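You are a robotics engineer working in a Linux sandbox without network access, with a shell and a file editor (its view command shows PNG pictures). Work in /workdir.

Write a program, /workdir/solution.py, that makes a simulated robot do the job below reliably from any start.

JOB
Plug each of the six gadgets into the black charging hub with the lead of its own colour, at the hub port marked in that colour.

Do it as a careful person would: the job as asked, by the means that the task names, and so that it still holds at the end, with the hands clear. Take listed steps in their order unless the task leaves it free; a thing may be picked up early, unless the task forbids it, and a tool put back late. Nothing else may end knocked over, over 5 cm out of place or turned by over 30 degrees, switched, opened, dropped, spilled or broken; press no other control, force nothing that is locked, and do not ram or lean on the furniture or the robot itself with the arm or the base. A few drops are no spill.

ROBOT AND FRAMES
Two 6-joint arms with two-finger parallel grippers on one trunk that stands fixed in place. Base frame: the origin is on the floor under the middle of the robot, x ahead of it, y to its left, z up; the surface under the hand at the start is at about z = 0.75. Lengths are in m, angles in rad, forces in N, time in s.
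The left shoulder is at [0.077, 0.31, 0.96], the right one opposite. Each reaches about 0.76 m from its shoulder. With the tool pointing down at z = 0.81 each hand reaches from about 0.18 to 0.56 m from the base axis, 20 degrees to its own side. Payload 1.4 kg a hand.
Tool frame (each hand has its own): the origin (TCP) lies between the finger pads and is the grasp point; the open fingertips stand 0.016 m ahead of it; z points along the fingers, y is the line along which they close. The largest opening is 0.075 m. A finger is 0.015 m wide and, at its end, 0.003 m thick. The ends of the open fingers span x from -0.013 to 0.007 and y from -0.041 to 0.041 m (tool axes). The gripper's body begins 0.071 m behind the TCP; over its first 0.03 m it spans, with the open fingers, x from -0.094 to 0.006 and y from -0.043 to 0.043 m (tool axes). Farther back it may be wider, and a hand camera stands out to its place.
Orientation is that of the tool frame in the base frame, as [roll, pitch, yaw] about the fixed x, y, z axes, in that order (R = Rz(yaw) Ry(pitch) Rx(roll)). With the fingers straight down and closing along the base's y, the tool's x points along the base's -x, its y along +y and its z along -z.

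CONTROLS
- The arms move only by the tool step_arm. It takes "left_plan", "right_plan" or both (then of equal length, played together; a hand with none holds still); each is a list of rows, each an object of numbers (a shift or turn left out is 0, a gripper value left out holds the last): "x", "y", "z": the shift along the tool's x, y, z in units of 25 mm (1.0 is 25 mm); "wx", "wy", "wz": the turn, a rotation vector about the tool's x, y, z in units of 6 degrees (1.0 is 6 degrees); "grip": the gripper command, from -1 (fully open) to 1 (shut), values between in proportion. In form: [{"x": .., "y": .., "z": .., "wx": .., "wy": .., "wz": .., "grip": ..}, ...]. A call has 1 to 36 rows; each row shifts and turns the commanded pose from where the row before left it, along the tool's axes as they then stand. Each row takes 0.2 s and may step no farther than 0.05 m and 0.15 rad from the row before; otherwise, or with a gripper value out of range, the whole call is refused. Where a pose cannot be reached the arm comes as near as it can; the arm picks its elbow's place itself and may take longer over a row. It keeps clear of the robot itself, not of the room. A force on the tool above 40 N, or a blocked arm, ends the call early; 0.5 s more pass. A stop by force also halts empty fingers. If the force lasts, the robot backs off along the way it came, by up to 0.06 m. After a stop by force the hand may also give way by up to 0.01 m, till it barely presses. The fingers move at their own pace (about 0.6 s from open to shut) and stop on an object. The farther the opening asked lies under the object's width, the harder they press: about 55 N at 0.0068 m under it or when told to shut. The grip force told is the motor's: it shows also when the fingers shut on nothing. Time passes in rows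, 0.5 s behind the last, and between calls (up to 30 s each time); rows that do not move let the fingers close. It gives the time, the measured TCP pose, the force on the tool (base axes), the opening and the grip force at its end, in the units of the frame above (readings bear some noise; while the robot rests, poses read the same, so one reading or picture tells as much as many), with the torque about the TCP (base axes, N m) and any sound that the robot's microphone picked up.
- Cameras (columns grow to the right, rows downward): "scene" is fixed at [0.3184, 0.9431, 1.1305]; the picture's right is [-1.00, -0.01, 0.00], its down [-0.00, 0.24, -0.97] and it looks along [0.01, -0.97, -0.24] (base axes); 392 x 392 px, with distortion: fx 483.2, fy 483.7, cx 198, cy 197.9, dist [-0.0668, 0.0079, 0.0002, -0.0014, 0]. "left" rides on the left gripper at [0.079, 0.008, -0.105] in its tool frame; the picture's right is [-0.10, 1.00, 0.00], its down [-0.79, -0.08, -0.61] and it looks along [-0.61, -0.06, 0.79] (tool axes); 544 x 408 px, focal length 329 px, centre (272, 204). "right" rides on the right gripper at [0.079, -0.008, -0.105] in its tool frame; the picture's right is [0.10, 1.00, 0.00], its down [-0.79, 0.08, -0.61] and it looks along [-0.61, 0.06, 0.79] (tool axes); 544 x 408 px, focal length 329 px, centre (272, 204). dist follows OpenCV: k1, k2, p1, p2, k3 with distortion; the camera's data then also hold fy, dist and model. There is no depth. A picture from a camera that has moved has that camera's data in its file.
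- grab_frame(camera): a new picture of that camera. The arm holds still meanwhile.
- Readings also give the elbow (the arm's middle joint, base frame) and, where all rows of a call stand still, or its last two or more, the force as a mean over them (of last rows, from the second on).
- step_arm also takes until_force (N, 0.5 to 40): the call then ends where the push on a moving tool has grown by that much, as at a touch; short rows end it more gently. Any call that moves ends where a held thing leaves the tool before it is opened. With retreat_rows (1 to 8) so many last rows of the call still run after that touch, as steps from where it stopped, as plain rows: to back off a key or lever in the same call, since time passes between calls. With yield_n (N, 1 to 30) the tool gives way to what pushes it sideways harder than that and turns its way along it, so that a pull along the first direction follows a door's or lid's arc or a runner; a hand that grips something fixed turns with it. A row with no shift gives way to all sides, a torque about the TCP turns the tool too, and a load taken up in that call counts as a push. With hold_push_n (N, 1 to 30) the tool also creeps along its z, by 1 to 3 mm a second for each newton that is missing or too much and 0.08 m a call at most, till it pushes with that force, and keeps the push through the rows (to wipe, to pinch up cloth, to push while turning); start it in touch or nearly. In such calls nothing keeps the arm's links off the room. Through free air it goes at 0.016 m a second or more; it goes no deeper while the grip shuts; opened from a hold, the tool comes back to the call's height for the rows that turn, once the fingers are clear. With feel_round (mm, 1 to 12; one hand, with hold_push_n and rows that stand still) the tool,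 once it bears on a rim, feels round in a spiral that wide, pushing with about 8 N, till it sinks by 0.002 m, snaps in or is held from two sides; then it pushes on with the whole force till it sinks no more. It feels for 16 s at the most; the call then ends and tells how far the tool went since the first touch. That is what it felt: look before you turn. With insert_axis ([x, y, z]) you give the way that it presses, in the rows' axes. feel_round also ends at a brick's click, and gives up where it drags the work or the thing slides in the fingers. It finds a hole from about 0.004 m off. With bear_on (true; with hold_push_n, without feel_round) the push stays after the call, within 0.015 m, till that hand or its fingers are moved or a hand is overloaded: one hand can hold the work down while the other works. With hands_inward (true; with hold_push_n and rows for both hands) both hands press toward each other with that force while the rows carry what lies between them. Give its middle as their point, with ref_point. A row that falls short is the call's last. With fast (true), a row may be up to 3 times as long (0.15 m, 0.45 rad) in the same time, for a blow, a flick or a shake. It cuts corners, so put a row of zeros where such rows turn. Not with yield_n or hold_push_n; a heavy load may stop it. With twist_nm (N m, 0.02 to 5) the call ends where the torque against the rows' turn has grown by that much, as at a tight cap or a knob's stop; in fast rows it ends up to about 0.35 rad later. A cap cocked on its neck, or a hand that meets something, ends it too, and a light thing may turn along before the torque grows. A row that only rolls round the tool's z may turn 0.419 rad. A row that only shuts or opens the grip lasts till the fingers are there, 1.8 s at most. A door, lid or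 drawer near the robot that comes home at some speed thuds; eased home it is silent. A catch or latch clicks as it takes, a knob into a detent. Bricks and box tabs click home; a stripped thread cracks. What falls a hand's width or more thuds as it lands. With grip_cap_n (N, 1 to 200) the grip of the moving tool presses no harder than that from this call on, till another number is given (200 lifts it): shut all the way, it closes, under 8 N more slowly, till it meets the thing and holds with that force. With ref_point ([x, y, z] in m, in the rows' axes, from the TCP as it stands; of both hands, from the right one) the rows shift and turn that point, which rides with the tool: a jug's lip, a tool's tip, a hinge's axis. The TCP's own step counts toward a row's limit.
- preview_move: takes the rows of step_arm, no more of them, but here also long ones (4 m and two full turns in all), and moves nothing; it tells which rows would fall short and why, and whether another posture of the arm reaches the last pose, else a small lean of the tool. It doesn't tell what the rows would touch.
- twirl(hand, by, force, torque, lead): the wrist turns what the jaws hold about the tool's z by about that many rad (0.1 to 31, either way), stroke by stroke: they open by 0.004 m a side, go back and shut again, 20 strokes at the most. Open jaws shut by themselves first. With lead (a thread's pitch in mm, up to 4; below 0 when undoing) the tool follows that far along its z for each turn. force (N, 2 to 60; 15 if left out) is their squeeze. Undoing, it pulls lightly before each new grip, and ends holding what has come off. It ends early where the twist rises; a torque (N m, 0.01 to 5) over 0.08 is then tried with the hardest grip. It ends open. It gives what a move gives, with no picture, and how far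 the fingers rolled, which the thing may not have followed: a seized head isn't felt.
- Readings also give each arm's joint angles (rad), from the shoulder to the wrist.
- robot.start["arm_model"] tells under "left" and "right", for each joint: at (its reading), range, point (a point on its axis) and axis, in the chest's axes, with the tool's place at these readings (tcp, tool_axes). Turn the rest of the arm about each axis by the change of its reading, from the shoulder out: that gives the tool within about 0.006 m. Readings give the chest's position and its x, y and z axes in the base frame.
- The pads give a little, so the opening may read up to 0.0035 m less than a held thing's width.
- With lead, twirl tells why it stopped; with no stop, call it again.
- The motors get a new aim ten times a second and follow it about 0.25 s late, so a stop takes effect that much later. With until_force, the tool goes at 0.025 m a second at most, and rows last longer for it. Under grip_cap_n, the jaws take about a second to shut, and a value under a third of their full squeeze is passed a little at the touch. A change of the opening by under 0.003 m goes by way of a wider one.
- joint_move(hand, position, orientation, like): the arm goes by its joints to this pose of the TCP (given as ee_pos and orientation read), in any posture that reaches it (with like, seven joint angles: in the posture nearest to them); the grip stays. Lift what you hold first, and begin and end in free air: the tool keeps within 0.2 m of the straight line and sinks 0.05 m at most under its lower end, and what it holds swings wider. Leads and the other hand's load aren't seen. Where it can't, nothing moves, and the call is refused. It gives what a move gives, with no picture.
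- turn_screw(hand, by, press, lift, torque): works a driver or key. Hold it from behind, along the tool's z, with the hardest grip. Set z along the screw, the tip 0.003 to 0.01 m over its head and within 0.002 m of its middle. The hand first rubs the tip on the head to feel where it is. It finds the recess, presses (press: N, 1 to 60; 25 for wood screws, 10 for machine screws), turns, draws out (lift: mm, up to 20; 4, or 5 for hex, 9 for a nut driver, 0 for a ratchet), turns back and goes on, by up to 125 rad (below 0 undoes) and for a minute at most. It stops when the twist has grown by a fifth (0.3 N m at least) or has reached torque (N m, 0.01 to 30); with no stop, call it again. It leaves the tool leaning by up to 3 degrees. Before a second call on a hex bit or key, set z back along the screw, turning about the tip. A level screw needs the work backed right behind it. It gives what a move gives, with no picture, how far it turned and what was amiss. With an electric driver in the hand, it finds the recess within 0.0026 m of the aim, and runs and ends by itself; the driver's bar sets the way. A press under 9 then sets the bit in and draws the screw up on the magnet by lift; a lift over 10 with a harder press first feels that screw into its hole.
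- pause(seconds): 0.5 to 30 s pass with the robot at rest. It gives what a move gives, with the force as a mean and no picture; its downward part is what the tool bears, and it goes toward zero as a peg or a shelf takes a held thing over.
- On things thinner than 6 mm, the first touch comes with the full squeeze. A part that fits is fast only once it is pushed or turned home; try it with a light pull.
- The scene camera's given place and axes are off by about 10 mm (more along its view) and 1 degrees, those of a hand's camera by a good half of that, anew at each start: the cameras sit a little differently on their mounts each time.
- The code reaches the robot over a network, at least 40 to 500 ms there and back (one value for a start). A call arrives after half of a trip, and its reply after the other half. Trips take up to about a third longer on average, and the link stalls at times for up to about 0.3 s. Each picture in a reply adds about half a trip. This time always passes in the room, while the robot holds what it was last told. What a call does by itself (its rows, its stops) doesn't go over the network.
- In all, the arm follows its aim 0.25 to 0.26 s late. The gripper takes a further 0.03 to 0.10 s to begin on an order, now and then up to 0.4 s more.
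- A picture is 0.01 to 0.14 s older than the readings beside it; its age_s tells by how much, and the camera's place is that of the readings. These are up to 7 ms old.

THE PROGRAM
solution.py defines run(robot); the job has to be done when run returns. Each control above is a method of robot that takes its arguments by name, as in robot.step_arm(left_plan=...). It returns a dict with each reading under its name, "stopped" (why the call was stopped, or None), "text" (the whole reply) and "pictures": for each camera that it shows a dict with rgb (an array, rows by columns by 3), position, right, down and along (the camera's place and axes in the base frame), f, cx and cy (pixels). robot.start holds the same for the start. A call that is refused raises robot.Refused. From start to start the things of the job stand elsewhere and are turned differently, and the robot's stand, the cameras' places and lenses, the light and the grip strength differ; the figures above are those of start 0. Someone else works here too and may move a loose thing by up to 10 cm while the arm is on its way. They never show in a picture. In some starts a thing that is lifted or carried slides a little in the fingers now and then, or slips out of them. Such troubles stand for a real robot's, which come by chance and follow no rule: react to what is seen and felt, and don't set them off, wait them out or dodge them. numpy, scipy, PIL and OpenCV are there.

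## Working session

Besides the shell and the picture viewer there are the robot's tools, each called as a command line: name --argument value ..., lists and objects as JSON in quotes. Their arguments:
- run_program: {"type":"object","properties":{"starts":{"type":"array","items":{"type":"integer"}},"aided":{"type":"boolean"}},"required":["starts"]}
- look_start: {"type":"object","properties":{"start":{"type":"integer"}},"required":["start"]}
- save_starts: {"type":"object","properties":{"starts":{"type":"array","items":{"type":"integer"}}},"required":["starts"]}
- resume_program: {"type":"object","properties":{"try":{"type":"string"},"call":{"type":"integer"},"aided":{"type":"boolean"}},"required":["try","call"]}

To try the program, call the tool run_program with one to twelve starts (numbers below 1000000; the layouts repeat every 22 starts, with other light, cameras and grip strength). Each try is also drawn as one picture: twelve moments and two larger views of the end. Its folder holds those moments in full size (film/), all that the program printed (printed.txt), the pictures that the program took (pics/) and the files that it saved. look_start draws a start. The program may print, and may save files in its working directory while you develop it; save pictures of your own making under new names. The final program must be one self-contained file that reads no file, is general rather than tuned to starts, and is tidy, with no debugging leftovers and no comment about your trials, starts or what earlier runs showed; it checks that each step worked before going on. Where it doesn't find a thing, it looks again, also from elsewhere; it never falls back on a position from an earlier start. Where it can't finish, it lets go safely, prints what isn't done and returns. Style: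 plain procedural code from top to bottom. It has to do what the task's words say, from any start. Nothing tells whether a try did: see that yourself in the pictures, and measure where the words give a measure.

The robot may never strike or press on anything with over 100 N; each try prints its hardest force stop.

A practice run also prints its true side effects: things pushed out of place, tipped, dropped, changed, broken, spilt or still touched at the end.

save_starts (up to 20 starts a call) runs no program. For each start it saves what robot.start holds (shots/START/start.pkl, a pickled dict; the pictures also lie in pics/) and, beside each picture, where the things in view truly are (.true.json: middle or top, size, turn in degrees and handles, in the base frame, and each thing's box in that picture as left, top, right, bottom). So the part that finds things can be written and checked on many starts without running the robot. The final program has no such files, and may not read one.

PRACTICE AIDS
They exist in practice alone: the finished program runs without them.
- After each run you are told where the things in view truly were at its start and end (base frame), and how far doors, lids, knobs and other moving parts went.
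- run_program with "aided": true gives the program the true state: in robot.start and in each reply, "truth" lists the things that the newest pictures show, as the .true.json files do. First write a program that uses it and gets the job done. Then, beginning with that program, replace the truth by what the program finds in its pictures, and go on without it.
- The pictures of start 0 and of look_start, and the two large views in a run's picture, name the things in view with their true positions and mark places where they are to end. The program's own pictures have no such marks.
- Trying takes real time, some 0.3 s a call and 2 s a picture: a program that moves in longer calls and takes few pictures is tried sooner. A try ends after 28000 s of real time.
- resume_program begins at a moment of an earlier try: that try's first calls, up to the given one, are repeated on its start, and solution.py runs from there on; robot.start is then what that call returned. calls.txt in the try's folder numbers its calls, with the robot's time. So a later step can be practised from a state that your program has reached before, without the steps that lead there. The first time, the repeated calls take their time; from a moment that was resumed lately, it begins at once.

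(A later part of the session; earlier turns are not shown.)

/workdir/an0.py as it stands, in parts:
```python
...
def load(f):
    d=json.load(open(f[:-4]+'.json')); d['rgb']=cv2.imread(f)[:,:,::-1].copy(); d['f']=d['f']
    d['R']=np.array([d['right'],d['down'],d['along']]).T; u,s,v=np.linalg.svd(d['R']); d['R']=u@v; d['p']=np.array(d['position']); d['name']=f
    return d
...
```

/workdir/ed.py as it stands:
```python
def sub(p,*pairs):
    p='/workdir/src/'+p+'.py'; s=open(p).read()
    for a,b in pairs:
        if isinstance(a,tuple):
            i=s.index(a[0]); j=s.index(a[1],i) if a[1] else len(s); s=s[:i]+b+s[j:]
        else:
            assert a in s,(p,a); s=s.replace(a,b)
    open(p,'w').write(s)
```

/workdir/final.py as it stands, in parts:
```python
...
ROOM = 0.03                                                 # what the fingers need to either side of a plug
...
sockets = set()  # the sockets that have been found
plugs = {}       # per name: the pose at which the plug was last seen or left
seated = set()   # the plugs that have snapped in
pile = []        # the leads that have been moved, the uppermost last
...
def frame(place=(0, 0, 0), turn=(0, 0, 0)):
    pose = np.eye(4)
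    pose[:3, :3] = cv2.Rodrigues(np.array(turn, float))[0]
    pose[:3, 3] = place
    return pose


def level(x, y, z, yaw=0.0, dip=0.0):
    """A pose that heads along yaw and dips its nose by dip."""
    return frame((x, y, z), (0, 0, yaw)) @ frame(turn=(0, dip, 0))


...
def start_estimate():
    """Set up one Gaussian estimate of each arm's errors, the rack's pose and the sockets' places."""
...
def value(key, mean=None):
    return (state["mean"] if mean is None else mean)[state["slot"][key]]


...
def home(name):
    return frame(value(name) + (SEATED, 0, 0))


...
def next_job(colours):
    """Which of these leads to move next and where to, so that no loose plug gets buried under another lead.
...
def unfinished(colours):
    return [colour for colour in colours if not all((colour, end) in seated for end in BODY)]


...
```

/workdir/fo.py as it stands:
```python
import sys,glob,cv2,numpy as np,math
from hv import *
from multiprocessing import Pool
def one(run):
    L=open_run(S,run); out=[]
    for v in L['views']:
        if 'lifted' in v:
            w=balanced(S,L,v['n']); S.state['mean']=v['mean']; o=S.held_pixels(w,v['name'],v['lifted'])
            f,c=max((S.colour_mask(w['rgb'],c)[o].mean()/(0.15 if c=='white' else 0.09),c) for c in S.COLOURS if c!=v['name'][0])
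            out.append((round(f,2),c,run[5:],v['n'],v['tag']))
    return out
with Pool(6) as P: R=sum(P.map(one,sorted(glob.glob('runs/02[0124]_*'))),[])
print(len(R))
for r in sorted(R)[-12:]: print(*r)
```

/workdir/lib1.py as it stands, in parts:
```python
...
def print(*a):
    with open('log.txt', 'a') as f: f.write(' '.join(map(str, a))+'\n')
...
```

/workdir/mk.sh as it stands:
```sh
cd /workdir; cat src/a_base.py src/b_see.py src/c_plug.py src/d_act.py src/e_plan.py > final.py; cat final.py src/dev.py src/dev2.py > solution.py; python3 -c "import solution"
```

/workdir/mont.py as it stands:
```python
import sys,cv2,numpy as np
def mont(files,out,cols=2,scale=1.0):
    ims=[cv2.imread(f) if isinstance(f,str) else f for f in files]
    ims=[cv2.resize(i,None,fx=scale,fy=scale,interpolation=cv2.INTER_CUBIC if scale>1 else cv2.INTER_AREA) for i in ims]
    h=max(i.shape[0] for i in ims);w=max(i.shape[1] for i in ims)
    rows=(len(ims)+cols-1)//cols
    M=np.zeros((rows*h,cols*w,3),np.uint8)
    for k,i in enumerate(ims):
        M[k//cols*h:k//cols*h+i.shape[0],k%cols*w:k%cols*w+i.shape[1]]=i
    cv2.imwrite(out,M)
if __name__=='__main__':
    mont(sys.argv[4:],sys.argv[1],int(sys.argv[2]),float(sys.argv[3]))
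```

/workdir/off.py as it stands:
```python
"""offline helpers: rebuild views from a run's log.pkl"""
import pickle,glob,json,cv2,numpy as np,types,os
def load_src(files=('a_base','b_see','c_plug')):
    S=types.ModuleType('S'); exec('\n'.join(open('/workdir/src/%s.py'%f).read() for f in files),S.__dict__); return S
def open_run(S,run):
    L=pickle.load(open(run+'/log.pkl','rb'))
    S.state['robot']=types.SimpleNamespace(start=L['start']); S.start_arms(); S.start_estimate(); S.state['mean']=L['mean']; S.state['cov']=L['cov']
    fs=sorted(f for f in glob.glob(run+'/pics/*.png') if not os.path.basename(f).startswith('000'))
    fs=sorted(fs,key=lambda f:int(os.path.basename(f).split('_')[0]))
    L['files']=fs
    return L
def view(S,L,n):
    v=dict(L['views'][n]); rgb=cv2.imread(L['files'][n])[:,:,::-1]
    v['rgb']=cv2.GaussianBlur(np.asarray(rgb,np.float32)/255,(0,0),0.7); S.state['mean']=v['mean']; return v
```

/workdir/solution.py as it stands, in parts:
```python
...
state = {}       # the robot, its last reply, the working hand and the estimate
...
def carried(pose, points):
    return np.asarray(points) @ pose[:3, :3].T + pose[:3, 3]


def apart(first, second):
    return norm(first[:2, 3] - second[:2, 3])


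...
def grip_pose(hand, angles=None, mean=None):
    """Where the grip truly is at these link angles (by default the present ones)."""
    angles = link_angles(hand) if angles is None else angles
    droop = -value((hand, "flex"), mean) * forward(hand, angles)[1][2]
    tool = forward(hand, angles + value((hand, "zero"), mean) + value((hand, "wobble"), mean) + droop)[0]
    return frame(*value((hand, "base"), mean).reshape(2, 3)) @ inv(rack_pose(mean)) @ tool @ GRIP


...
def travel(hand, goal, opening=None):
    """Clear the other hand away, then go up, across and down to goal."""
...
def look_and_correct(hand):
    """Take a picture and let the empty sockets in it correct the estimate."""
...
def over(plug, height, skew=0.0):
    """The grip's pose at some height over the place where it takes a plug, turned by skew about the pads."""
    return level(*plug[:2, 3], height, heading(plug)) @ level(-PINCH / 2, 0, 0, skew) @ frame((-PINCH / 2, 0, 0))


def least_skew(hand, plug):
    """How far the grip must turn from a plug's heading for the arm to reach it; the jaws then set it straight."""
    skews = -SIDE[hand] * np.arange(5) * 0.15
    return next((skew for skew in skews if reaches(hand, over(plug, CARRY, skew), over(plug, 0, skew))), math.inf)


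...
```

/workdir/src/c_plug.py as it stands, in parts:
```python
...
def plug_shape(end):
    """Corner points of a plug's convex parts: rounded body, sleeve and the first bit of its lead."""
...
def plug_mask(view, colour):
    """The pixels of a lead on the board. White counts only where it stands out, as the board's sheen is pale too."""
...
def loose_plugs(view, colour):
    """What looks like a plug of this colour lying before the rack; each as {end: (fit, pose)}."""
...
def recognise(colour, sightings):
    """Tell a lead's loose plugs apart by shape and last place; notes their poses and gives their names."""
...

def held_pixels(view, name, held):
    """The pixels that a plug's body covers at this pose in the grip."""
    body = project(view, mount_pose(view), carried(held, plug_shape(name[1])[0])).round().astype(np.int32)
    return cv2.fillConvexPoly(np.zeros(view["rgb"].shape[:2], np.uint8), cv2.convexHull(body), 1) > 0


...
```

View /workdir/v/p.png

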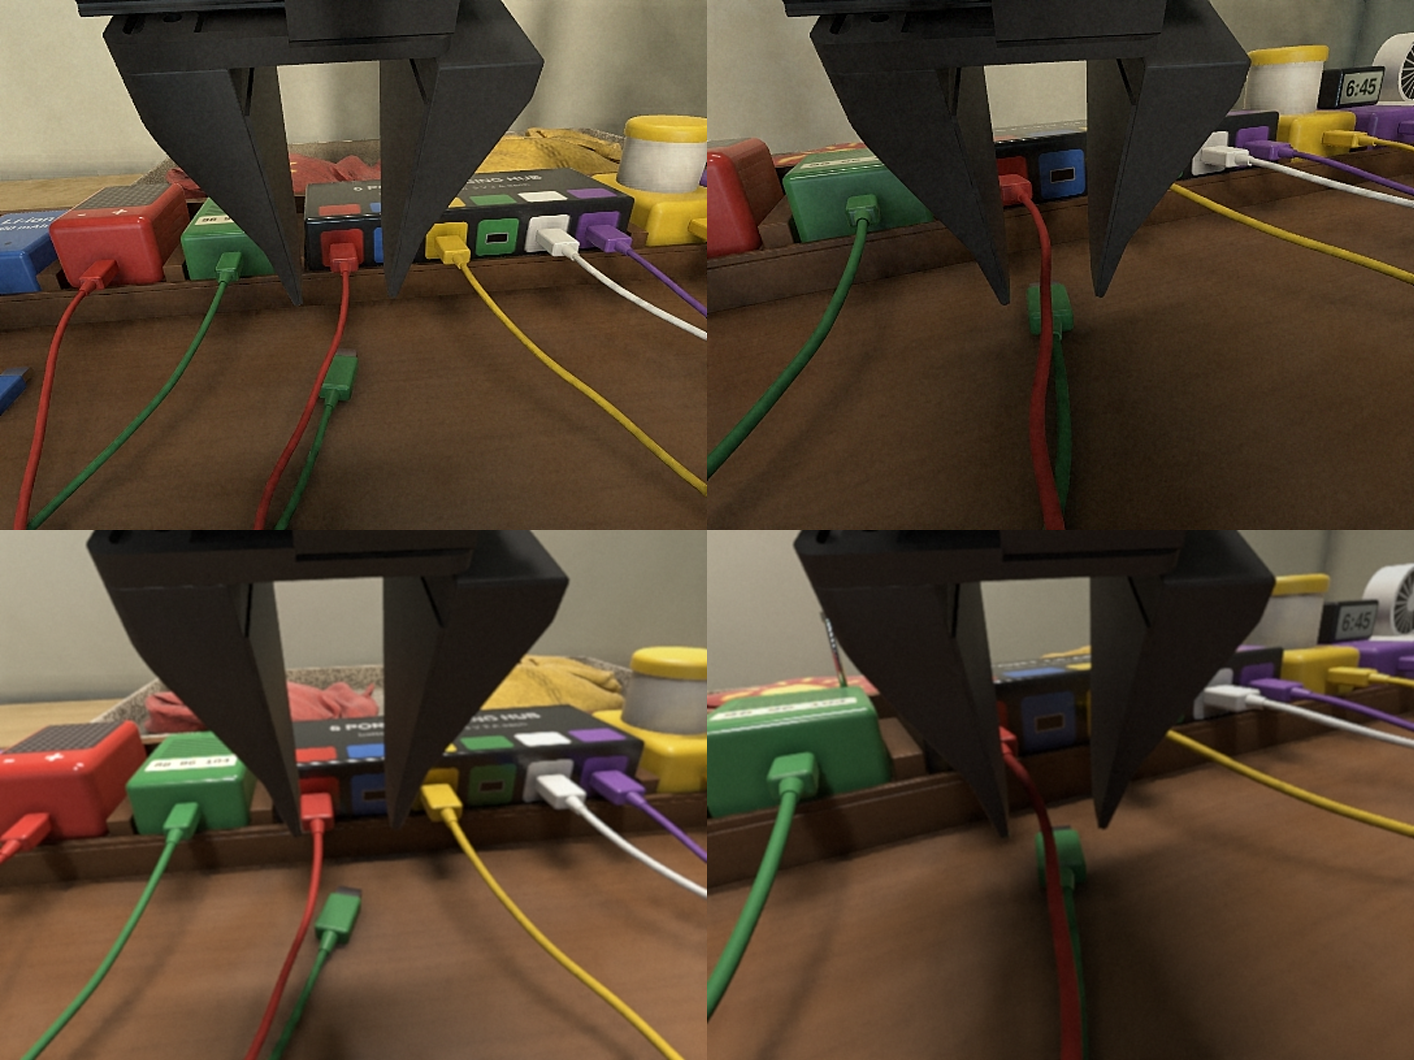

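```bash
cd /workdir && cat tp.py && cat > q4.py <<'E'
from off import *
S=load_src(('a_base','b_see','c_plug','d_act','e_plan')); S.start_estimate()
port=dict(red=.179,blue=.146,yellow=.113,green=.080,white=.047,purple=.014); sock=dict(blue=.395,red=.321,green=.246,yellow=-.053,purple=-.129,white=-.204)
for c in port:
    S.value((c,'hub'))[1]=port[c]; S.value((c,'gadget'))[1]=sock[c]
S.sockets.update(S.NAMES); S.pile[:]=['green','blue','red']
for yr in (.29,.283,.277,.275,.27):
  for yb in (.36,.35):
    for c,y in (('green',.19),('red',yr),('blue',yb)):
        S.plugs[c,'hub']=S.level(-.07,y,0); S.plugs[c,'gadget']=S.home((c,'gadget')); S.seated.add((c,'gadget'))
    print(yr,yb,S.next_job(['red','green','blue']))
E
python3 q4.py; cat sm.py; python3 sm.py 40 runs/024_* | cut -c1-260
```

```text
import sys,time; sys.path.insert(0,'/workdir')
from off import *
S=load_src(('a_base','b_see','c_plug','d_act','e_plan'))
L=pickle.load(open('runs/016_start5/log.pkl','rb'))
S.state['robot']=types.SimpleNamespace(start=L['start']); S.start_arms()
N={c[0].upper()+('u' if e=='hub' else 's'):(c,e) for c,e in S.NAMES}; I={v:k for k,v in N.items()}
for fx,hy,yaw in [(0.514,-0.015,0),(0.478,-0.064,0),(0.540,0.096,0.05),(0.545,-0.061,-0.05),(0.474,0.136,0),(0.533,-0.065,0.06)]:
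    S.start_estimate(); S.value('rack')[:]=(fx,hy,0.764,yaw); S.seated.clear(); S.pile.clear(); S.skews_at.cache_clear()
    for k,y in zip('Ru Rs Ws Wu Bu Bs Ys Yu Ps Pu Gu Gs'.split(),[-.30,-.25,-.19,-.14,-.08,-.03,.03,.08,.14,.19,.25,.30]): S.plugs[N[k]]=S.level(-0.06,y,0.0045)
    for k,y in zip('Pu Wu Gu Yu Bu Ru Ws Ps Ys Gs Rs Bs'.split(),[-.0825,-.0495,-.0165,.0165,.0495,.0825,-.3,-.225,-.15,.15,.225,.3]): S.value(N[k])[1]=y; S.sockets.add(N[k])
    out=[]; t=time.time(); tj=0
    for _ in range(20):
        if not S.unfinished(S.COLOURS): break
        t0=time.time(); c,g=S.next_job(S.unfinished(S.COLOURS)); tj+=time.time()-t0
        for _ in range(10):
            st=S.next_move(c,g)
            if st is None: break
            h,n,sp=st; S.pile[:]=[x for x in S.pile if x!=c]+[c]
            if sp is None: S.seated.add(n); S.plugs[n]=S.home(n)
            else: S.plugs[n]=sp
            out.append(h[0]+':'+I[n]+('!' if sp is None else '%.0f%s'%(sp[1,3]*1e3,'' if sp[0,3]>-0.08 else 'b')))
        out.append('|')
    print(fx,hy,len([o for o in out if o!='|']),'%.1fs %.1fs'%(time.time()-t,tj),*out)
0.29 0.36 ('green', (None, None))
0.29 0.35 ('green', (None, None))
0.283 0.36 ('green', (None, None))
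0.283 0.35 ('green', (None, None))
0.277 0.36 ('green', (None, None))
0.277 0.35 ('green', (None, None))
0.275 0.36 ('green', (None, None))
0.275 0.35 ('green', (None, None))
0.27 0.36 ('green', (None, None))
0.27 0.35 ('green', (None, None))
"""one line a run: each move with flags"""
import sys,re
lim=int(sys.argv[1])
for run in sys.argv[2:]:
    out=[]; 
    for l in open(run+'/log.txt'):
        t=l[:6].strip(); b=l[7:].strip()
        if b.startswith('=='): out.append(b.split()[2][0]+':'+b.split()[1]+' ')
        elif b.startswith('survey'):
            d=eval(b[7:b.index('}')+1]); out.append('[%d socks min %s] '%(len(d),min(d.items(),key=lambda k:k[1])))
        elif b.startswith('found') and len(out)==1: out.append('[%d plugs] '%b.count('('))
        elif out:
            for k,f in (('touch','t'),('slide','.'),('push 1','P'),('PICK FAILED','<pick>'),('INSERT FAILED','<INS>'),('MOVE FAILED','<mv>'),('SEARCH','<search>'),('EMPTY','<EMPTY>'),('FOULED','<FOUL>'),('RELAY','<relay>'),('SKEW','<skew>'),('DROP','<DROP>')):
                if b.startswith(k): out[-1]+=f; break
            if b.startswith('held') and 'NONE' in b: out[-1]+='<none>'
            if 'blocked' in b: out[-1]+='b'
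            if b.startswith("['") and not re.fullmatch(r"\[('heard: snap'(, )?)?('stopped in row \d+ \(\w+ hand\): the arm was blocked[^']*;=')?\]",b): out[-1]+='{'+b[2:60]+'}'
    print(run[5:],t,len(out)-2,(' '.join(o.strip() for o in out[:lim+2])+' ').replace('t..','t').replace(' tPP ',' ').replace(' tP ',' ').replace('<search> [12 plugs]','').replace('socks min ',''))
024_start308 995.2 22 [12 ('Pu', 1)]  l:Ps5 l:Pu55 l:Gu115 l:Gs! l:Bs240 l:Bu205 l:Bs! l:Bu265 r:Rs-30 r:Ru-60 l:Rs! l:Ru190 r:Wu! r:Ws! r:Ps-115 r:Pu! r:Ps! r:Ys! l:Yu! r:Gu! l:Ru! l:Bu! tPPP 
024_start313 829.0 22 [12 ('Ps', 1)]  l:Ps-0 l:Pu55 l:Gu115 l:Gs! l:Bs245 l:Bu210 l:Bs! l:Bu265 r:Rs-35 r:Ru-65 l:Rs! l:Ru190 r:Wu! r:Ws! r:Ps-115 r:Pu! r:Ps! r:Ys! l:Yu! l:Gu! l:Ru! tPPP l:Bu! 
024_start316 903.8 22 [12 ('Bs', 1)]  l:Ps-0 l:Pu55 l:Gu115 l:Gs! l:Bs245 l:Bu210 l:Bs! l:Bu265 r:Rs-35 r:Ru-70 l:Rs! l:Ru190 l:Wu! r:Ws! ttPP l:Ps-115 l:Pu! r:Ps! r:Ys! ttPP l:Yu! l:Gu! l:Ru! tPPP l:Bu! 
024_start318 773.1 21 [12 ('Ys', 1)]  l:Ps-0 l:Pu55 l:Gu115 l:Gs! l:Bs240 l:Bu205 l:Bs! l:Bu265 r:Rs-35 r:Ru-70 l:Rs! l:Ru190 l:Wu! r:Ws! r:Ps! l:Pu! l:Ys! l:Yu! l:Gu! l:Ru! l:Bu! 
024_start319 864.8 21 [12 ('Ys', 1)]  l:Ps-0 l:Pu55 l:Gu115 l:Gs! tPPP l:Bs245 l:Bu210 l:Bs! l:Bu265 r:Rs-35 r:Ru-70 l:Rs! l:Ru190 l:Wu! r:Ws! ttPP r:Ps! l:Pu! l:Ys! l:Yu! l:Gu! l:Ru! l:Bu! 
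024_start320 794.7 22 [12 ('Gs', 1)]  r:Ps-0 l:Pu55 l:Gu115 l:Gs! l:Bs240 l:Bu205 l:Bs! l:Bu265 r:Rs-30 r:Ru-65 l:Rs! l:Ru190 r:Wu! r:Ws! r:Ps-115 r:Pu! r:Ps! r:Ys! r:Yu! r:Gu! l:Ru! l:Bu! 
024_start321 819.7 22 [12 ('Yu', 1)]  l:Ps-0 l:Pu55 l:Gu114 l:Gs! l:Bs244 l:Bu214 l:Bs! l:Bu264 l:Rs-35 r:Ru-70 l:Rs! l:Ru189 l:Wu! r:Ws! l:Ps-115 l:Pu! r:Ps! l:Ys! l:Yu! l:Gu! l:Ru! l:Bu! 
024_start324 859.0 26 [12 ('Gu', 1)]  l:Ps-0 l:Pu55 l:Gu115 l:Gs! l:Bu-65 l:Bs246 l:Bu210 l:Bs! l:Bu265 l:Rs-35 r:Ru-70 l:Rs! l:Ru190 l:Wu! <pick> l:Wu! <pick> l:Wu! <pick> l:Wu! r:Ws! l:Ps-115 l:Pu! tPPP r:Ps! l:Ys! l:Yu! tPPP l:Gu! tPPP l:Ru! l:Bu! 
024_start325 778.8 22 [12 ('Pu', 1)]  l:Ps5 l:Pu55 l:Gu115 l:Gs! l:Bs240 l:Bu205 l:Bs! l:Bu266 r:Rs-30 r:Ru-60 l:Rs! l:Ru190 r:Wu! r:Ws! r:Ps-115 r:Pu! r:Ps! r:Ys! l:Yu! l:Gu! l:Ru! l:Bu! 
024_start326 885.5 22 [12 ('Ys', 1)]  l:Ps5 l:Pu55 l:Gu114 l:Gs! l:Bs244 l:Bu209 l:Bs! l:Bu264 r:Rs-30 r:Ru-65 l:Rs! l:Ru189 r:Wu! r:Ws! r:Ps-115 r:Pu! ttttPP r:Ps! r:Ys! l:Yu! l:Gu! l:Ru! l:Bu! 
024_start327 973.2 23 [12 ('Yu', 1)]  l:Ps-0 l:Pu55 l:Gu115 l:Gs! l:Bs245 l:Bu210 l:Bs! l:Bu265 r:Rs-35 r:Ru-70 l:Rs! t<INS><relay> l:Rs! l:Ru190 r:Wu! r:Ws! r:Ps-115 r:Pu! r:Ps! r:Ys! l:Yu! l:Gu! l:Ru! l:Bu! 
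024_start329 919.6 23 [12 ('Gu', 1)]  r:Ps0 l:Pu55 l:Gu115 l:Gs! l:Bs205 l:Bs240 l:Bu210 l:Bs! l:Bu265 r:Rs-35 r:Ru-70 l:Rs! <skew>tPP l:Ru190 r:Wu! r:Ws! r:Ps-115 r:Pu! r:Ps! r:Ys! r:Yu! r:Gu! l:Ru! l:Bu! 
```

```bash
cd /workdir && python3 - <<'E'
import glob,json,os,numpy as np,cv2
from mont import mont
for run,hy in (('025_start399',.0965),):
    fs=sorted(glob.glob('runs/%s/pics/*.json'%run),key=lambda f:int(os.path.basename(f).split('_')[0]))
    fs=[f for f in fs if 'true' not in f]
    T=[]
    for f in fs[30:120]:
        d=json.load(open(f)); p=np.array(d['position'])
        if p[2]>0.905:
            im=cv2.imread(f[:-4]+'png')[::-1,::-1][130:].copy(); cv2.putText(im,os.path.basename(f)[:5]+' %.0f'%((p[1]-hy)*1e3),(5,270),0,1,(255,255,255),2); T.append(im)
    print(len(T)); mont(T,'v/p.png',5,0.62)
E
```

```text
29
```

View /workdir/v/p.png

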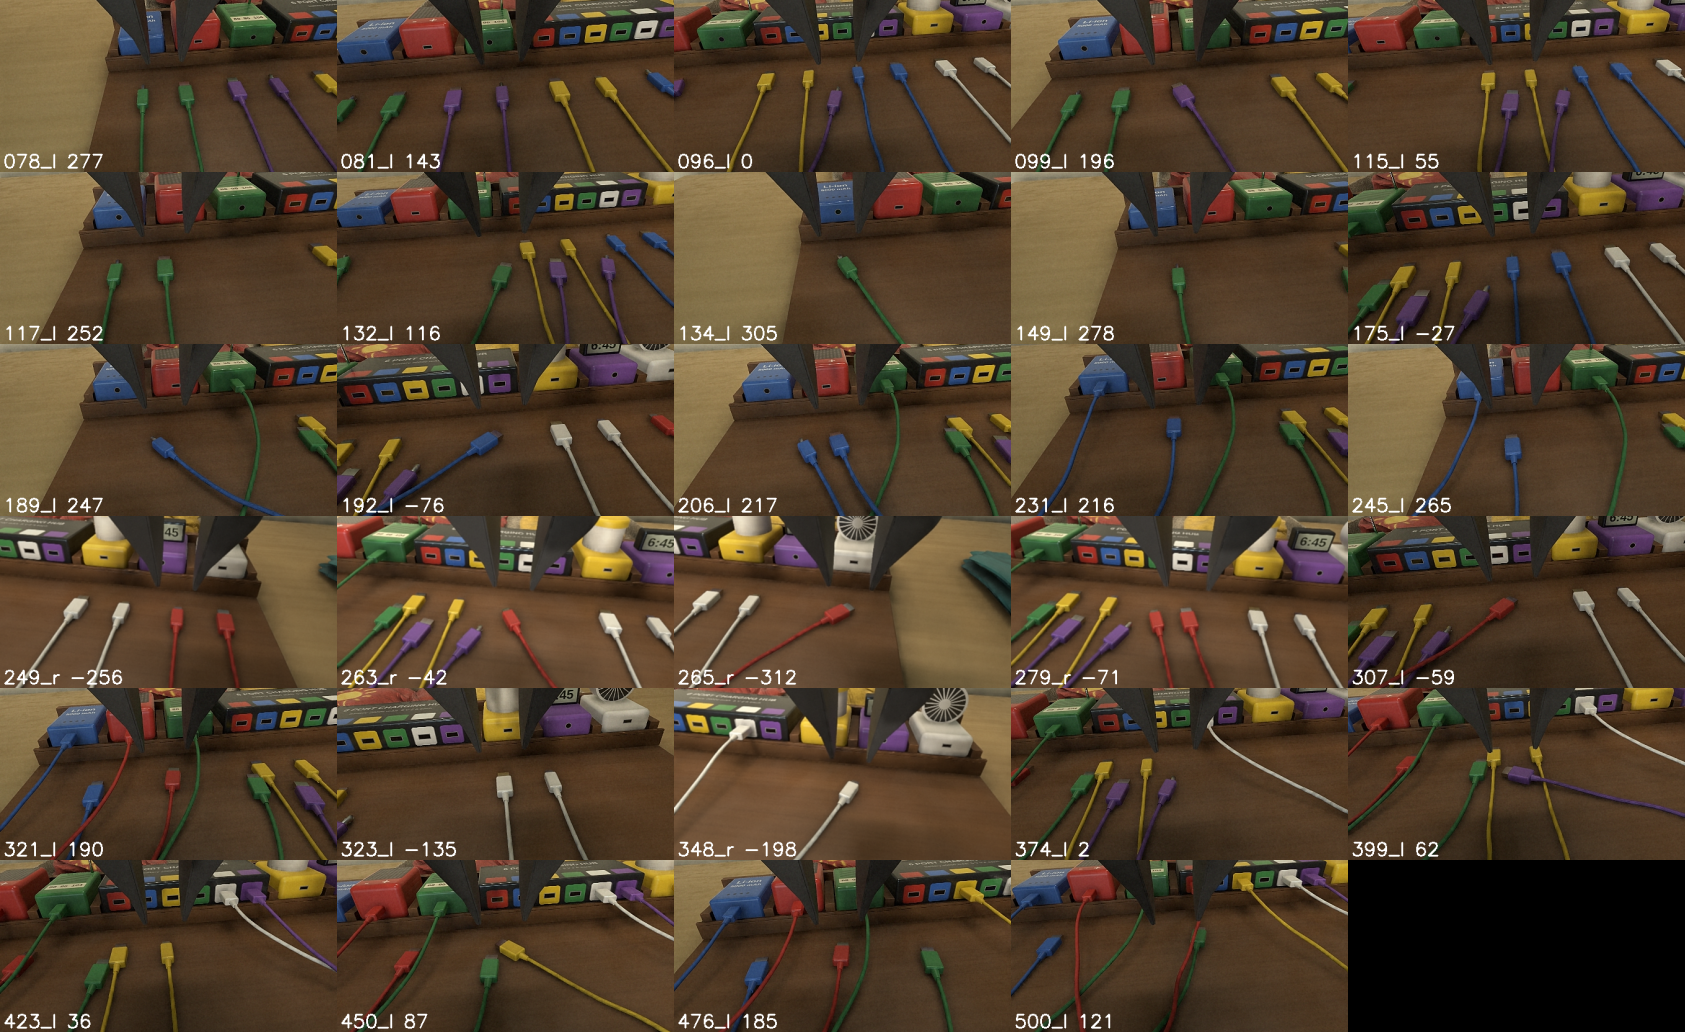

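```bash
cd /workdir && sed -i "s/S.plugs\[c,'gadget'\]=S.home((c,'gadget'))/S.plugs[c,'gadget']=S.frame((0,0.0003*(c=='green'),0))@S.home((c,'gadget'))/" q4.py && python3 q4.py && python3 - <<'E'
import glob,json,os,numpy as np,cv2
from mont import mont
run='025_start405'
fs=sorted(glob.glob('runs/%s/pics/*.png'%run),key=lambda f:int(os.path.basename(f).split('_')[0]))
T=[]
for f in fs[-10:-1]:
    im=cv2.imread(f)[::-1,::-1][100:].copy(); cv2.putText(im,os.path.basename(f)[:5],(5,300),0,1,(255,255,255),2); T.append(im)
mont(T,'v/p.png',3,0.9)
E
```

```text
0.29 0.36 ('green', (None, None))
0.29 0.35 ('green', (None, None))
0.283 0.36 ('green', (None, None))
0.283 0.35 ('green', (None, None))
0.277 0.36 ('green', (None, None))
0.277 0.35 ('green', (None, None))
0.275 0.36 ('red', (None, None))
0.275 0.35 ('green', (None, None))
0.27 0.36 ('red', (None, None))
0.27 0.35 ('green', (None, None))
```

View /workdir/v/p.png

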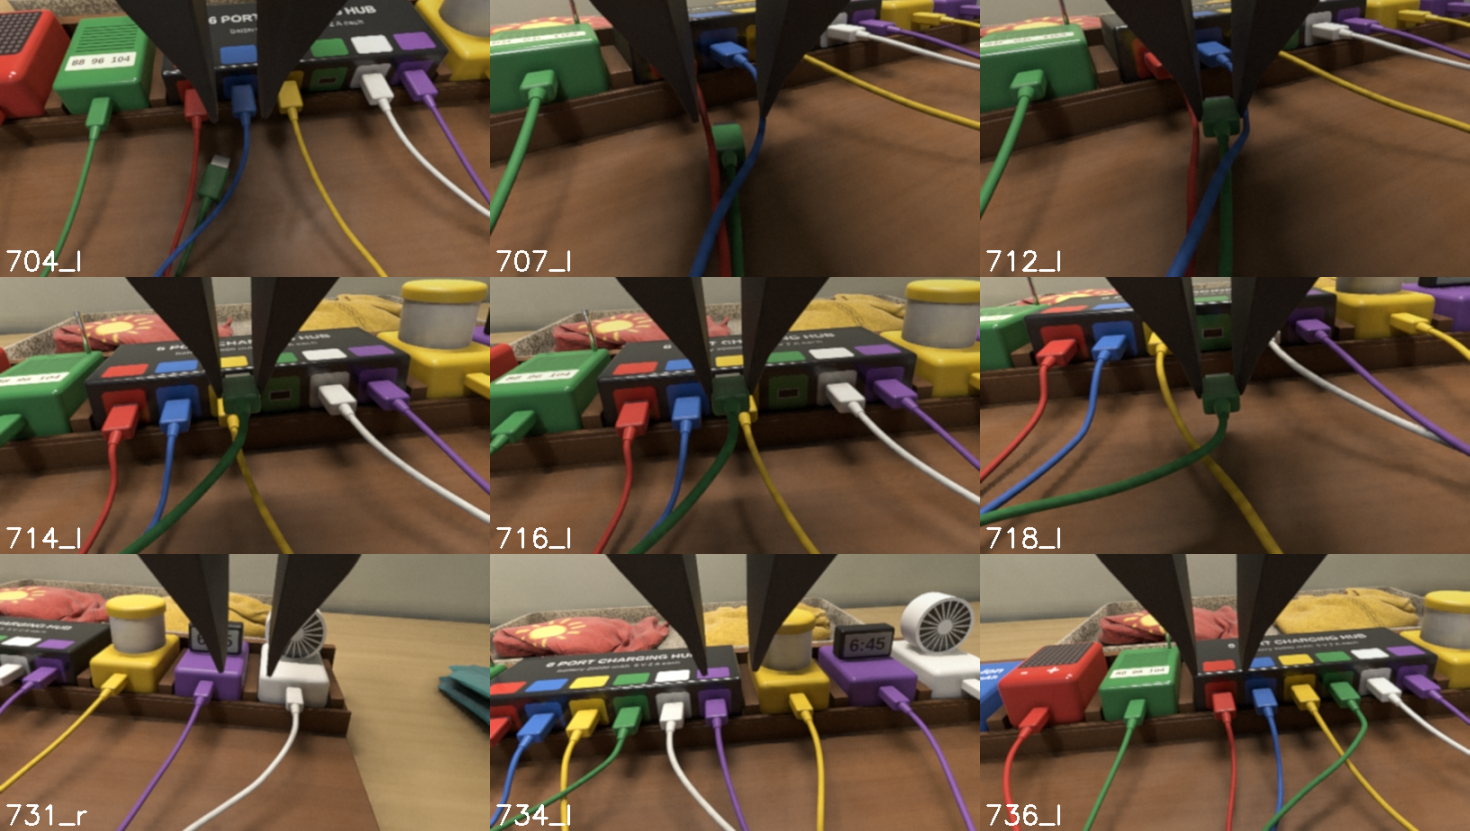

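```bash
cd /workdir && cp -r src src_025 && cat > q5.py <<'E'
import sys,collections,time
from off import *
from multiprocessing import Pool
S=load_src(('a_base','b_see','c_plug','d_act','e_plan'))
N={c[0].upper()+('u' if e=='hub' else 's'):(c,e) for c,e in S.NAMES}
def one(seed):
    R=np.random.default_rng(seed); S.start_estimate(); S.seated.clear(); S.pile.clear(); out=[]
    for k,y in zip('Ru Rs Ws Wu Bu Bs Ys Yu Ps Pu Gu Gs'.split(),[-.30,-.25,-.19,-.14,-.08,-.03,.03,.08,.14,.19,.25,.30]): S.plugs[N[k]]=S.level(-0.06,y+R.normal()*.001,0.0045)
    for k,y in zip('Pu Wu Gu Yu Bu Ru Ws Ps Ys Gs Rs Bs'.split(),[-.0825,-.0495,-.0165,.0165,.0495,.0825,-.3,-.225,-.15,.15,.225,.3]): S.value(N[k])[1]=y+R.normal()*.001; S.sockets.add(N[k])
    for _ in range(20):
        if not S.unfinished(S.COLOURS): break
        c,g=S.next_job(S.unfinished(S.COLOURS)); S.pile[:]=[x for x in S.pile if x!=c]+[c]
        sg=np.sign(S.value((c,'hub'))[1]-S.value((c,'gadget'))[1])
        for e,goal,s in zip(S.BODY,g,(sg,-sg)):
            if goal is None: S.seated.add((c,e)); S.plugs[c,e]=S.frame((0,R.normal()*.0005,0))@S.home((c,e))
            else: S.plugs[c,e]=S.level(-.075,np.mean(goal)+R.uniform(-.012,.012)+(s*.027 if g[1] else 0),0)
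        out.append(c[0].upper()+('!' if g[0] is None else 'h' if g[1] is None else '+' if np.mean(g[0])>0 else '-'))
    return ' '.join(out)
t=time.time()
with Pool(4) as P: C=collections.Counter(P.map(one,range(300)))
for k,v in C.most_common(): print(v,k)
print(time.time()-t)
E
python3 q5.py
python3 - <<'E'
from ed import sub
sub('e_plan',('''                buried = sum(min(after[1:3]) - ROOM < y < max(after[1:3]) + ROOM for other in rest for y in other[1:1 + other[3]])
                effort = lead[3] + 0.1 * sum(other[3] for other in rest) * abs(after[2] - lead[2])  # short ways first: they clear the board
                options.append((above + (0.5 if after[3] == 2 else buried), effort, lead[0], goals, rest + (after,) * bool(after[3])))
''','''                depths = [ROOM + min(y - min(after[1:3]), max(after[1:3]) - y) for y in lying]
                buried = [depth for depth in depths if depth > 0 and after[3] < 2]
                trouble = above + (0.5 if after[3] == 2 else len(buried))
                effort = lead[3] + 10 * sum(buried) + 0.1 * len(lying) * abs(after[2] - lead[2])  # short ways first
                options.append((trouble, effort, lead[0], goals, rest + (after,) * bool(after[3])))
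'''),('''            above = sum(''','''            lying = [y for other in rest for y in other[1:1 + other[3]]]
            above = sum('''))
E
python3 q5.py
```

```text
200 P+ Gh Bh Rh W! P! Y! G! R! B!
25 P+ Gh Bh R- Wh Ph Yh G! B! R! Y! P! W!
20 P+ Gh Bh Rh W! P! Y! R! G! B!
9 P+ Gh Bh R- Wh Ph P! Yh G! B! R! Y! W!
8 R- Wh Yh P+ Gh Rh Bh Y! W! P! G! R! B!
7 P+ Gh Bh R- Wh Rh W! P! Y! G! R! B!
7 P+ Gh Bh R- Wh P! Yh G! B! R! Y! W!
5 P+ Gh Bh R- Wh Rh W! P! Y! G! B! R!
3 R- Wh Yh Ph Gh Rh Bh G! R! B! Y! P! W!
3 P+ Gh Bh R- Wh W! P! Yh G! B! R! Y!
2 R- Wh Yh Ph Gh Rh Bh Y! P! W! R! G! B!
2 R- Wh Yh P+ Gh Rh Bh Y! W! P! G! B! R!
2 R- Wh Yh Ph Gh Rh Bh Y! P! W! G! R! B!
1 R- Wh Yh Ph Gh Rh Bh G! Y! P! R! B! W!
1 R- Wh Yh Ph Gh Rh Bh G! Y! P! W! R! B!
1 P+ Gh Bh R- Wh P! Yh B! Rh Y! W! G! R!
1 P+ Gh Bh R- Wh P! Yh B! Rh G! R! Y! W!
1 R- Wh Yh Ph Gh Rh Bh Y! P! G! W! R! B!
1 R- Wh Yh Ph Gh Rh Bh Y! G! P! W! R! B!
1 R- Wh Yh Ph Gh Rh Bh G! R! Y! P! W! B!
14.368305444717407
220 P+ Gh Bh Rh W! P! Y! G! R! B!
25 P+ Gh Bh R- Wh Ph Yh G! B! R! Y! P! W!
15 P+ Gh Bh R- Wh Rh W! P! Y! G! R! B!
10 R- Wh Yh P+ Gh Rh Bh Y! W! P! G! R! B!
9 P+ Gh Bh R- Wh Ph Rh P! W! Y! G! R! B!
7 P+ Gh Bh R- Wh P! Yh G! B! R! Y! W!
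4 R- Wh Yh Ph Gh Rh Bh Y! P! W! G! R! B!
3 R- Wh Yh Ph Gh Rh Bh G! R! B! Y! P! W!
1 R- Wh Yh Ph Gh Rh Bh G! Y! P! R! B! W!
1 R- Wh Yh Ph Gh Rh Bh G! Y! P! W! R! B!
1 P+ Gh Bh R- Wh P! Yh B! Rh Y! W! G! R!
1 P+ Gh Bh R- Wh P! Yh B! Rh G! R! Y! W!
1 R- Wh Yh Ph Gh Rh Bh Y! P! G! W! R! B!
1 R- Wh Yh Ph Gh Rh Bh Y! G! P! W! R! B!
1 R- Wh Yh Ph Gh Rh Bh G! R! Y! P! W! B!
12.648306846618652
```

```bash
cd /workdir && python3 - <<'E'
from ed import sub
sub('e_plan',('''                depths = [ROOM + min(y - min(after[1:3]), max(after[1:3]) - y) for y in lying]
                buried = [depth for depth in depths if depth > 0 and after[3] < 2]
                trouble = above + (0.5 if after[3] == 2 else len(buried))
                effort = lead[3] + 10 * sum(buried) + 0.1 * len(lying) * abs(after[2] - lead[2])  # short ways first
''','''                trouble = above + (0.5 if after[3] == 2 else sum(buried(y, *sorted(after[1:3])) for y in lying))
                effort = lead[3] + 0.1 * len(lying) * abs(after[2] - lead[2])  # short ways first: they clear the board
'''),('if trouble == least)','if trouble < least + 0.4)'),
('def next_job(colours):','''def buried(y, low, high):
    """How badly, from 0 to 1, a lead that runs from low to high is in the way of a plug that lies at y."""
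    depth = ROOM + min(y - low, high - y)
    return min(max(depth / 0.022, 0), 1) ** 3


def next_job(colours):'''))
E
python3 q5.py; sed -n '/^def next_job/,/^# ---/p' src/e_plan.py
```

```text
300 P+ Gh Bh Rh W! P! Y! G! R! B!
8.000012397766113
def next_job(colours):
    """Which of these leads to move next and where to, so that no loose plug gets buried under another lead.

    A lead is plugged in at both ends, or at its gadget with its other plug laid beside it, or it is set aside
    before the hub. A layout lists (colour, y of the hub plug, y of the gadget plug, loose plugs), uppermost last.
    """
    ports = [value(name)[1] for name in sockets if name[1] == "hub"]
    low, high = min(ports), max(ports)

    def jobs(colour, y_hub, y_gadget, loose):
        port, socket = (value((colour, end))[1] for end in BODY)
        way = math.copysign(BESIDE, port - socket)
        yield (None, None), (colour, port, socket, 0)
        if loose == 2:
            yield ((socket + way - 0.012, socket + way + 0.012), None), (colour, socket + way, socket, 1)
            if not low < (y_hub + y_gadget) / 2 < high:
                for middle in (low + 0.05, high - 0.05):
                    yield ((middle - 0.043, middle + 0.043),) * 2, (colour, middle + way / 2, middle - way / 2, 2)

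    @functools.lru_cache(None)
    def cheapest(layout):
        options = []
        for rank, lead in enumerate(layout):
            rest = layout[:rank] + layout[rank + 1:]
            lying = [y for other in rest for y in other[1:1 + other[3]]]
            above = sum(other[0] in pile or other not in start for other in layout[rank + 1:]
                        if max(other[1:3]) > min(lead[1:3]) and min(other[1:3]) < max(lead[1:3]))
            for goals, after in jobs(*lead):
                trouble = above + (0.5 if after[3] == 2 else sum(buried(y, *sorted(after[1:3])) for y in lying))
                effort = lead[3] + 0.1 * len(lying) * abs(after[2] - lead[2])  # short ways first: they clear the board
                options.append((trouble, effort, lead[0], goals, rest + (after,) * bool(after[3])))
        least = min((option[0] for option in options), default=0)
        return min(((3 * trouble + effort + cheapest(then)[0], *job) for trouble, effort, *job, then in options if trouble < least + 0.4),
                   key=lambda option: option[0], default=(0,))

    order = sorted(colours, key=lambda colour: pile.index(colour) if colour in pile else -1)
    start = tuple((colour, *(plugs[colour, end][1, 3] for end in BODY), sum((colour, end) not in seated for end in BODY))
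                  for colour in order)
    return cheapest(start)[1:]


# ---------------------------------------------------------------- the job
```

```bash
cd /workdir && sed -i 's/held_pixels/body_pixels/g' src/c_plug.py fo.py && python3 - <<'E'
from ed import sub
sub('c_plug',('''covers at this pose in the grip."""''','''covers at this pose in the grip's frame."""'''),
('def body_pixels(view, name, held):','def body_pixels(view, name, pose):'),
('carried(held, plug_shape(name[1])[0])).round()','carried(pose, plug_shape(name[1])[0])).round()'),
('def held_pose(view, name, guess):','''def still_there(view, name):
    """Whether a close view shows a plug where it has just been seen, even if another lead hides a part of it."""
    expected = plugs[name]
    if name in recognise(name[0], loose_plugs(view, name[0])):
        return apart(plugs[name], expected) < 0.02
    body = body_pixels(view, name, inv(grip_pose(view["hand"], view["angles"])) @ expected)
    return plug_mask(view, name[0])[body].sum() > 0.35 * body.sum()


def held_pose(view, name, guess):'''))
sub('d_act',('''    expected, skew = plugs[name], least_skew(hand, plugs[name])
    travel(hand, over(expected, 0.024, skew),''','''    skew = least_skew(hand, plugs[name])
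    travel(hand, over(plugs[name], 0.024, skew),'''),
('''    if name not in recognise(name[0], loose_plugs(look_and_correct(hand), name[0])) or apart(plugs[name], expected) > 0.02:
''','''    if not still_there(look_and_correct(hand), name):
'''))
E
cat > src/dev4.py <<'E'
_next_job = next_job
def next_job(colours):
    if set(colours) <= {'green', 'red', 'blue'} and all((c, 'gadget') in seated for c in colours):
        k = int(state['robot'].start['left_ee_pos'][0] * 1e4) % 3
        order = (['red', 'green', 'blue'], ['red', 'green', 'blue'], ['blue', 'red', 'green'])[k]
        return next(c for c in order if c in colours), (None, None)
    return _next_job(colours)
E
sh mk.sh && cat src/dev4.py >> solution.py && python3 -c "import solution" && diff -r src src_025 | head -80
```

```text
diff -r src/c_plug.py src_025/c_plug.py
136,138c136,138
< def body_pixels(view, name, pose):
<     """The pixels that a plug's body covers at this pose in the grip's frame."""
<     body = project(view, mount_pose(view), carried(pose, plug_shape(name[1])[0])).round().astype(np.int32)
---
> def held_pixels(view, name, held):
>     """The pixels that a plug's body covers at this pose in the grip."""
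>     body = project(view, mount_pose(view), carried(held, plug_shape(name[1])[0])).round().astype(np.int32)
142,150d141
< def still_there(view, name):
<     """Whether a close view shows a plug where it has just been seen, even if another lead hides a part of it."""
<     expected = plugs[name]
<     if name in recognise(name[0], loose_plugs(view, name[0])):
<         return apart(plugs[name], expected) < 0.02
<     body = body_pixels(view, name, inv(grip_pose(view["hand"], view["angles"])) @ expected)
<     return plug_mask(view, name[0])[body].sum() > 0.35 * body.sum()
< 
< 
153c144
<     dimmest_white = 0.6 * np.median(view["rgb"].min(2)[body_pixels(view, name, guess)])
---
>     dimmest_white = 0.6 * np.median(view["rgb"].min(2)[held_pixels(view, name, guess)])
169c160
<     body = body_pixels(view, name, held)
---
>     body = held_pixels(view, name, held)
diff -r src/d_act.py src_025/d_act.py
34,36c34,36
<     skew = least_skew(hand, plugs[name])
<     travel(hand, over(plugs[name], 0.024, skew), opening=BODY[name[1]][1] + 0.012 + 0.015 * abs(skew))
<     if not still_there(look_and_correct(hand), name):
---
>     expected, skew = plugs[name], least_skew(hand, plugs[name])
>     travel(hand, over(expected, 0.024, skew), opening=BODY[name[1]][1] + 0.012 + 0.015 * abs(skew))
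>     if name not in recognise(name[0], loose_plugs(look_and_correct(hand), name[0])) or apart(plugs[name], expected) > 0.02:
Only in src: dev4.py
diff -r src/e_plan.py src_025/e_plan.py
92,97d91
< def buried(y, low, high):
<     """How badly, from 0 to 1, a lead that runs from low to high is in the way of a plug that lies at y."""
<     depth = ROOM + min(y - low, high - y)
<     return min(max(depth / 0.022, 0), 1) ** 3
< 
< 
122d115
<             lying = [y for other in rest for y in other[1:1 + other[3]]]
126,128c119,121
<                 trouble = above + (0.5 if after[3] == 2 else sum(buried(y, *sorted(after[1:3])) for y in lying))
<                 effort = lead[3] + 0.1 * len(lying) * abs(after[2] - lead[2])  # short ways first: they clear the board
<                 options.append((trouble, effort, lead[0], goals, rest + (after,) * bool(after[3])))
---
>                 buried = sum(min(after[1:3]) - ROOM < y < max(after[1:3]) + ROOM for other in rest for y in other[1:1 + other[3]])
>                 effort = lead[3] + 0.1 * sum(other[3] for other in rest) * abs(after[2] - lead[2])  # short ways first: they clear the board
>                 options.append((above + (0.5 if after[3] == 2 else buried), effort, lead[0], goals, rest + (after,) * bool(after[3])))
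130c123
<         return min(((3 * trouble + effort + cheapest(then)[0], *job) for trouble, effort, *job, then in options if trouble < least + 0.4),
---
>         return min(((3 * trouble + effort + cheapest(then)[0], *job) for trouble, effort, *job, then in options if trouble == least),
```

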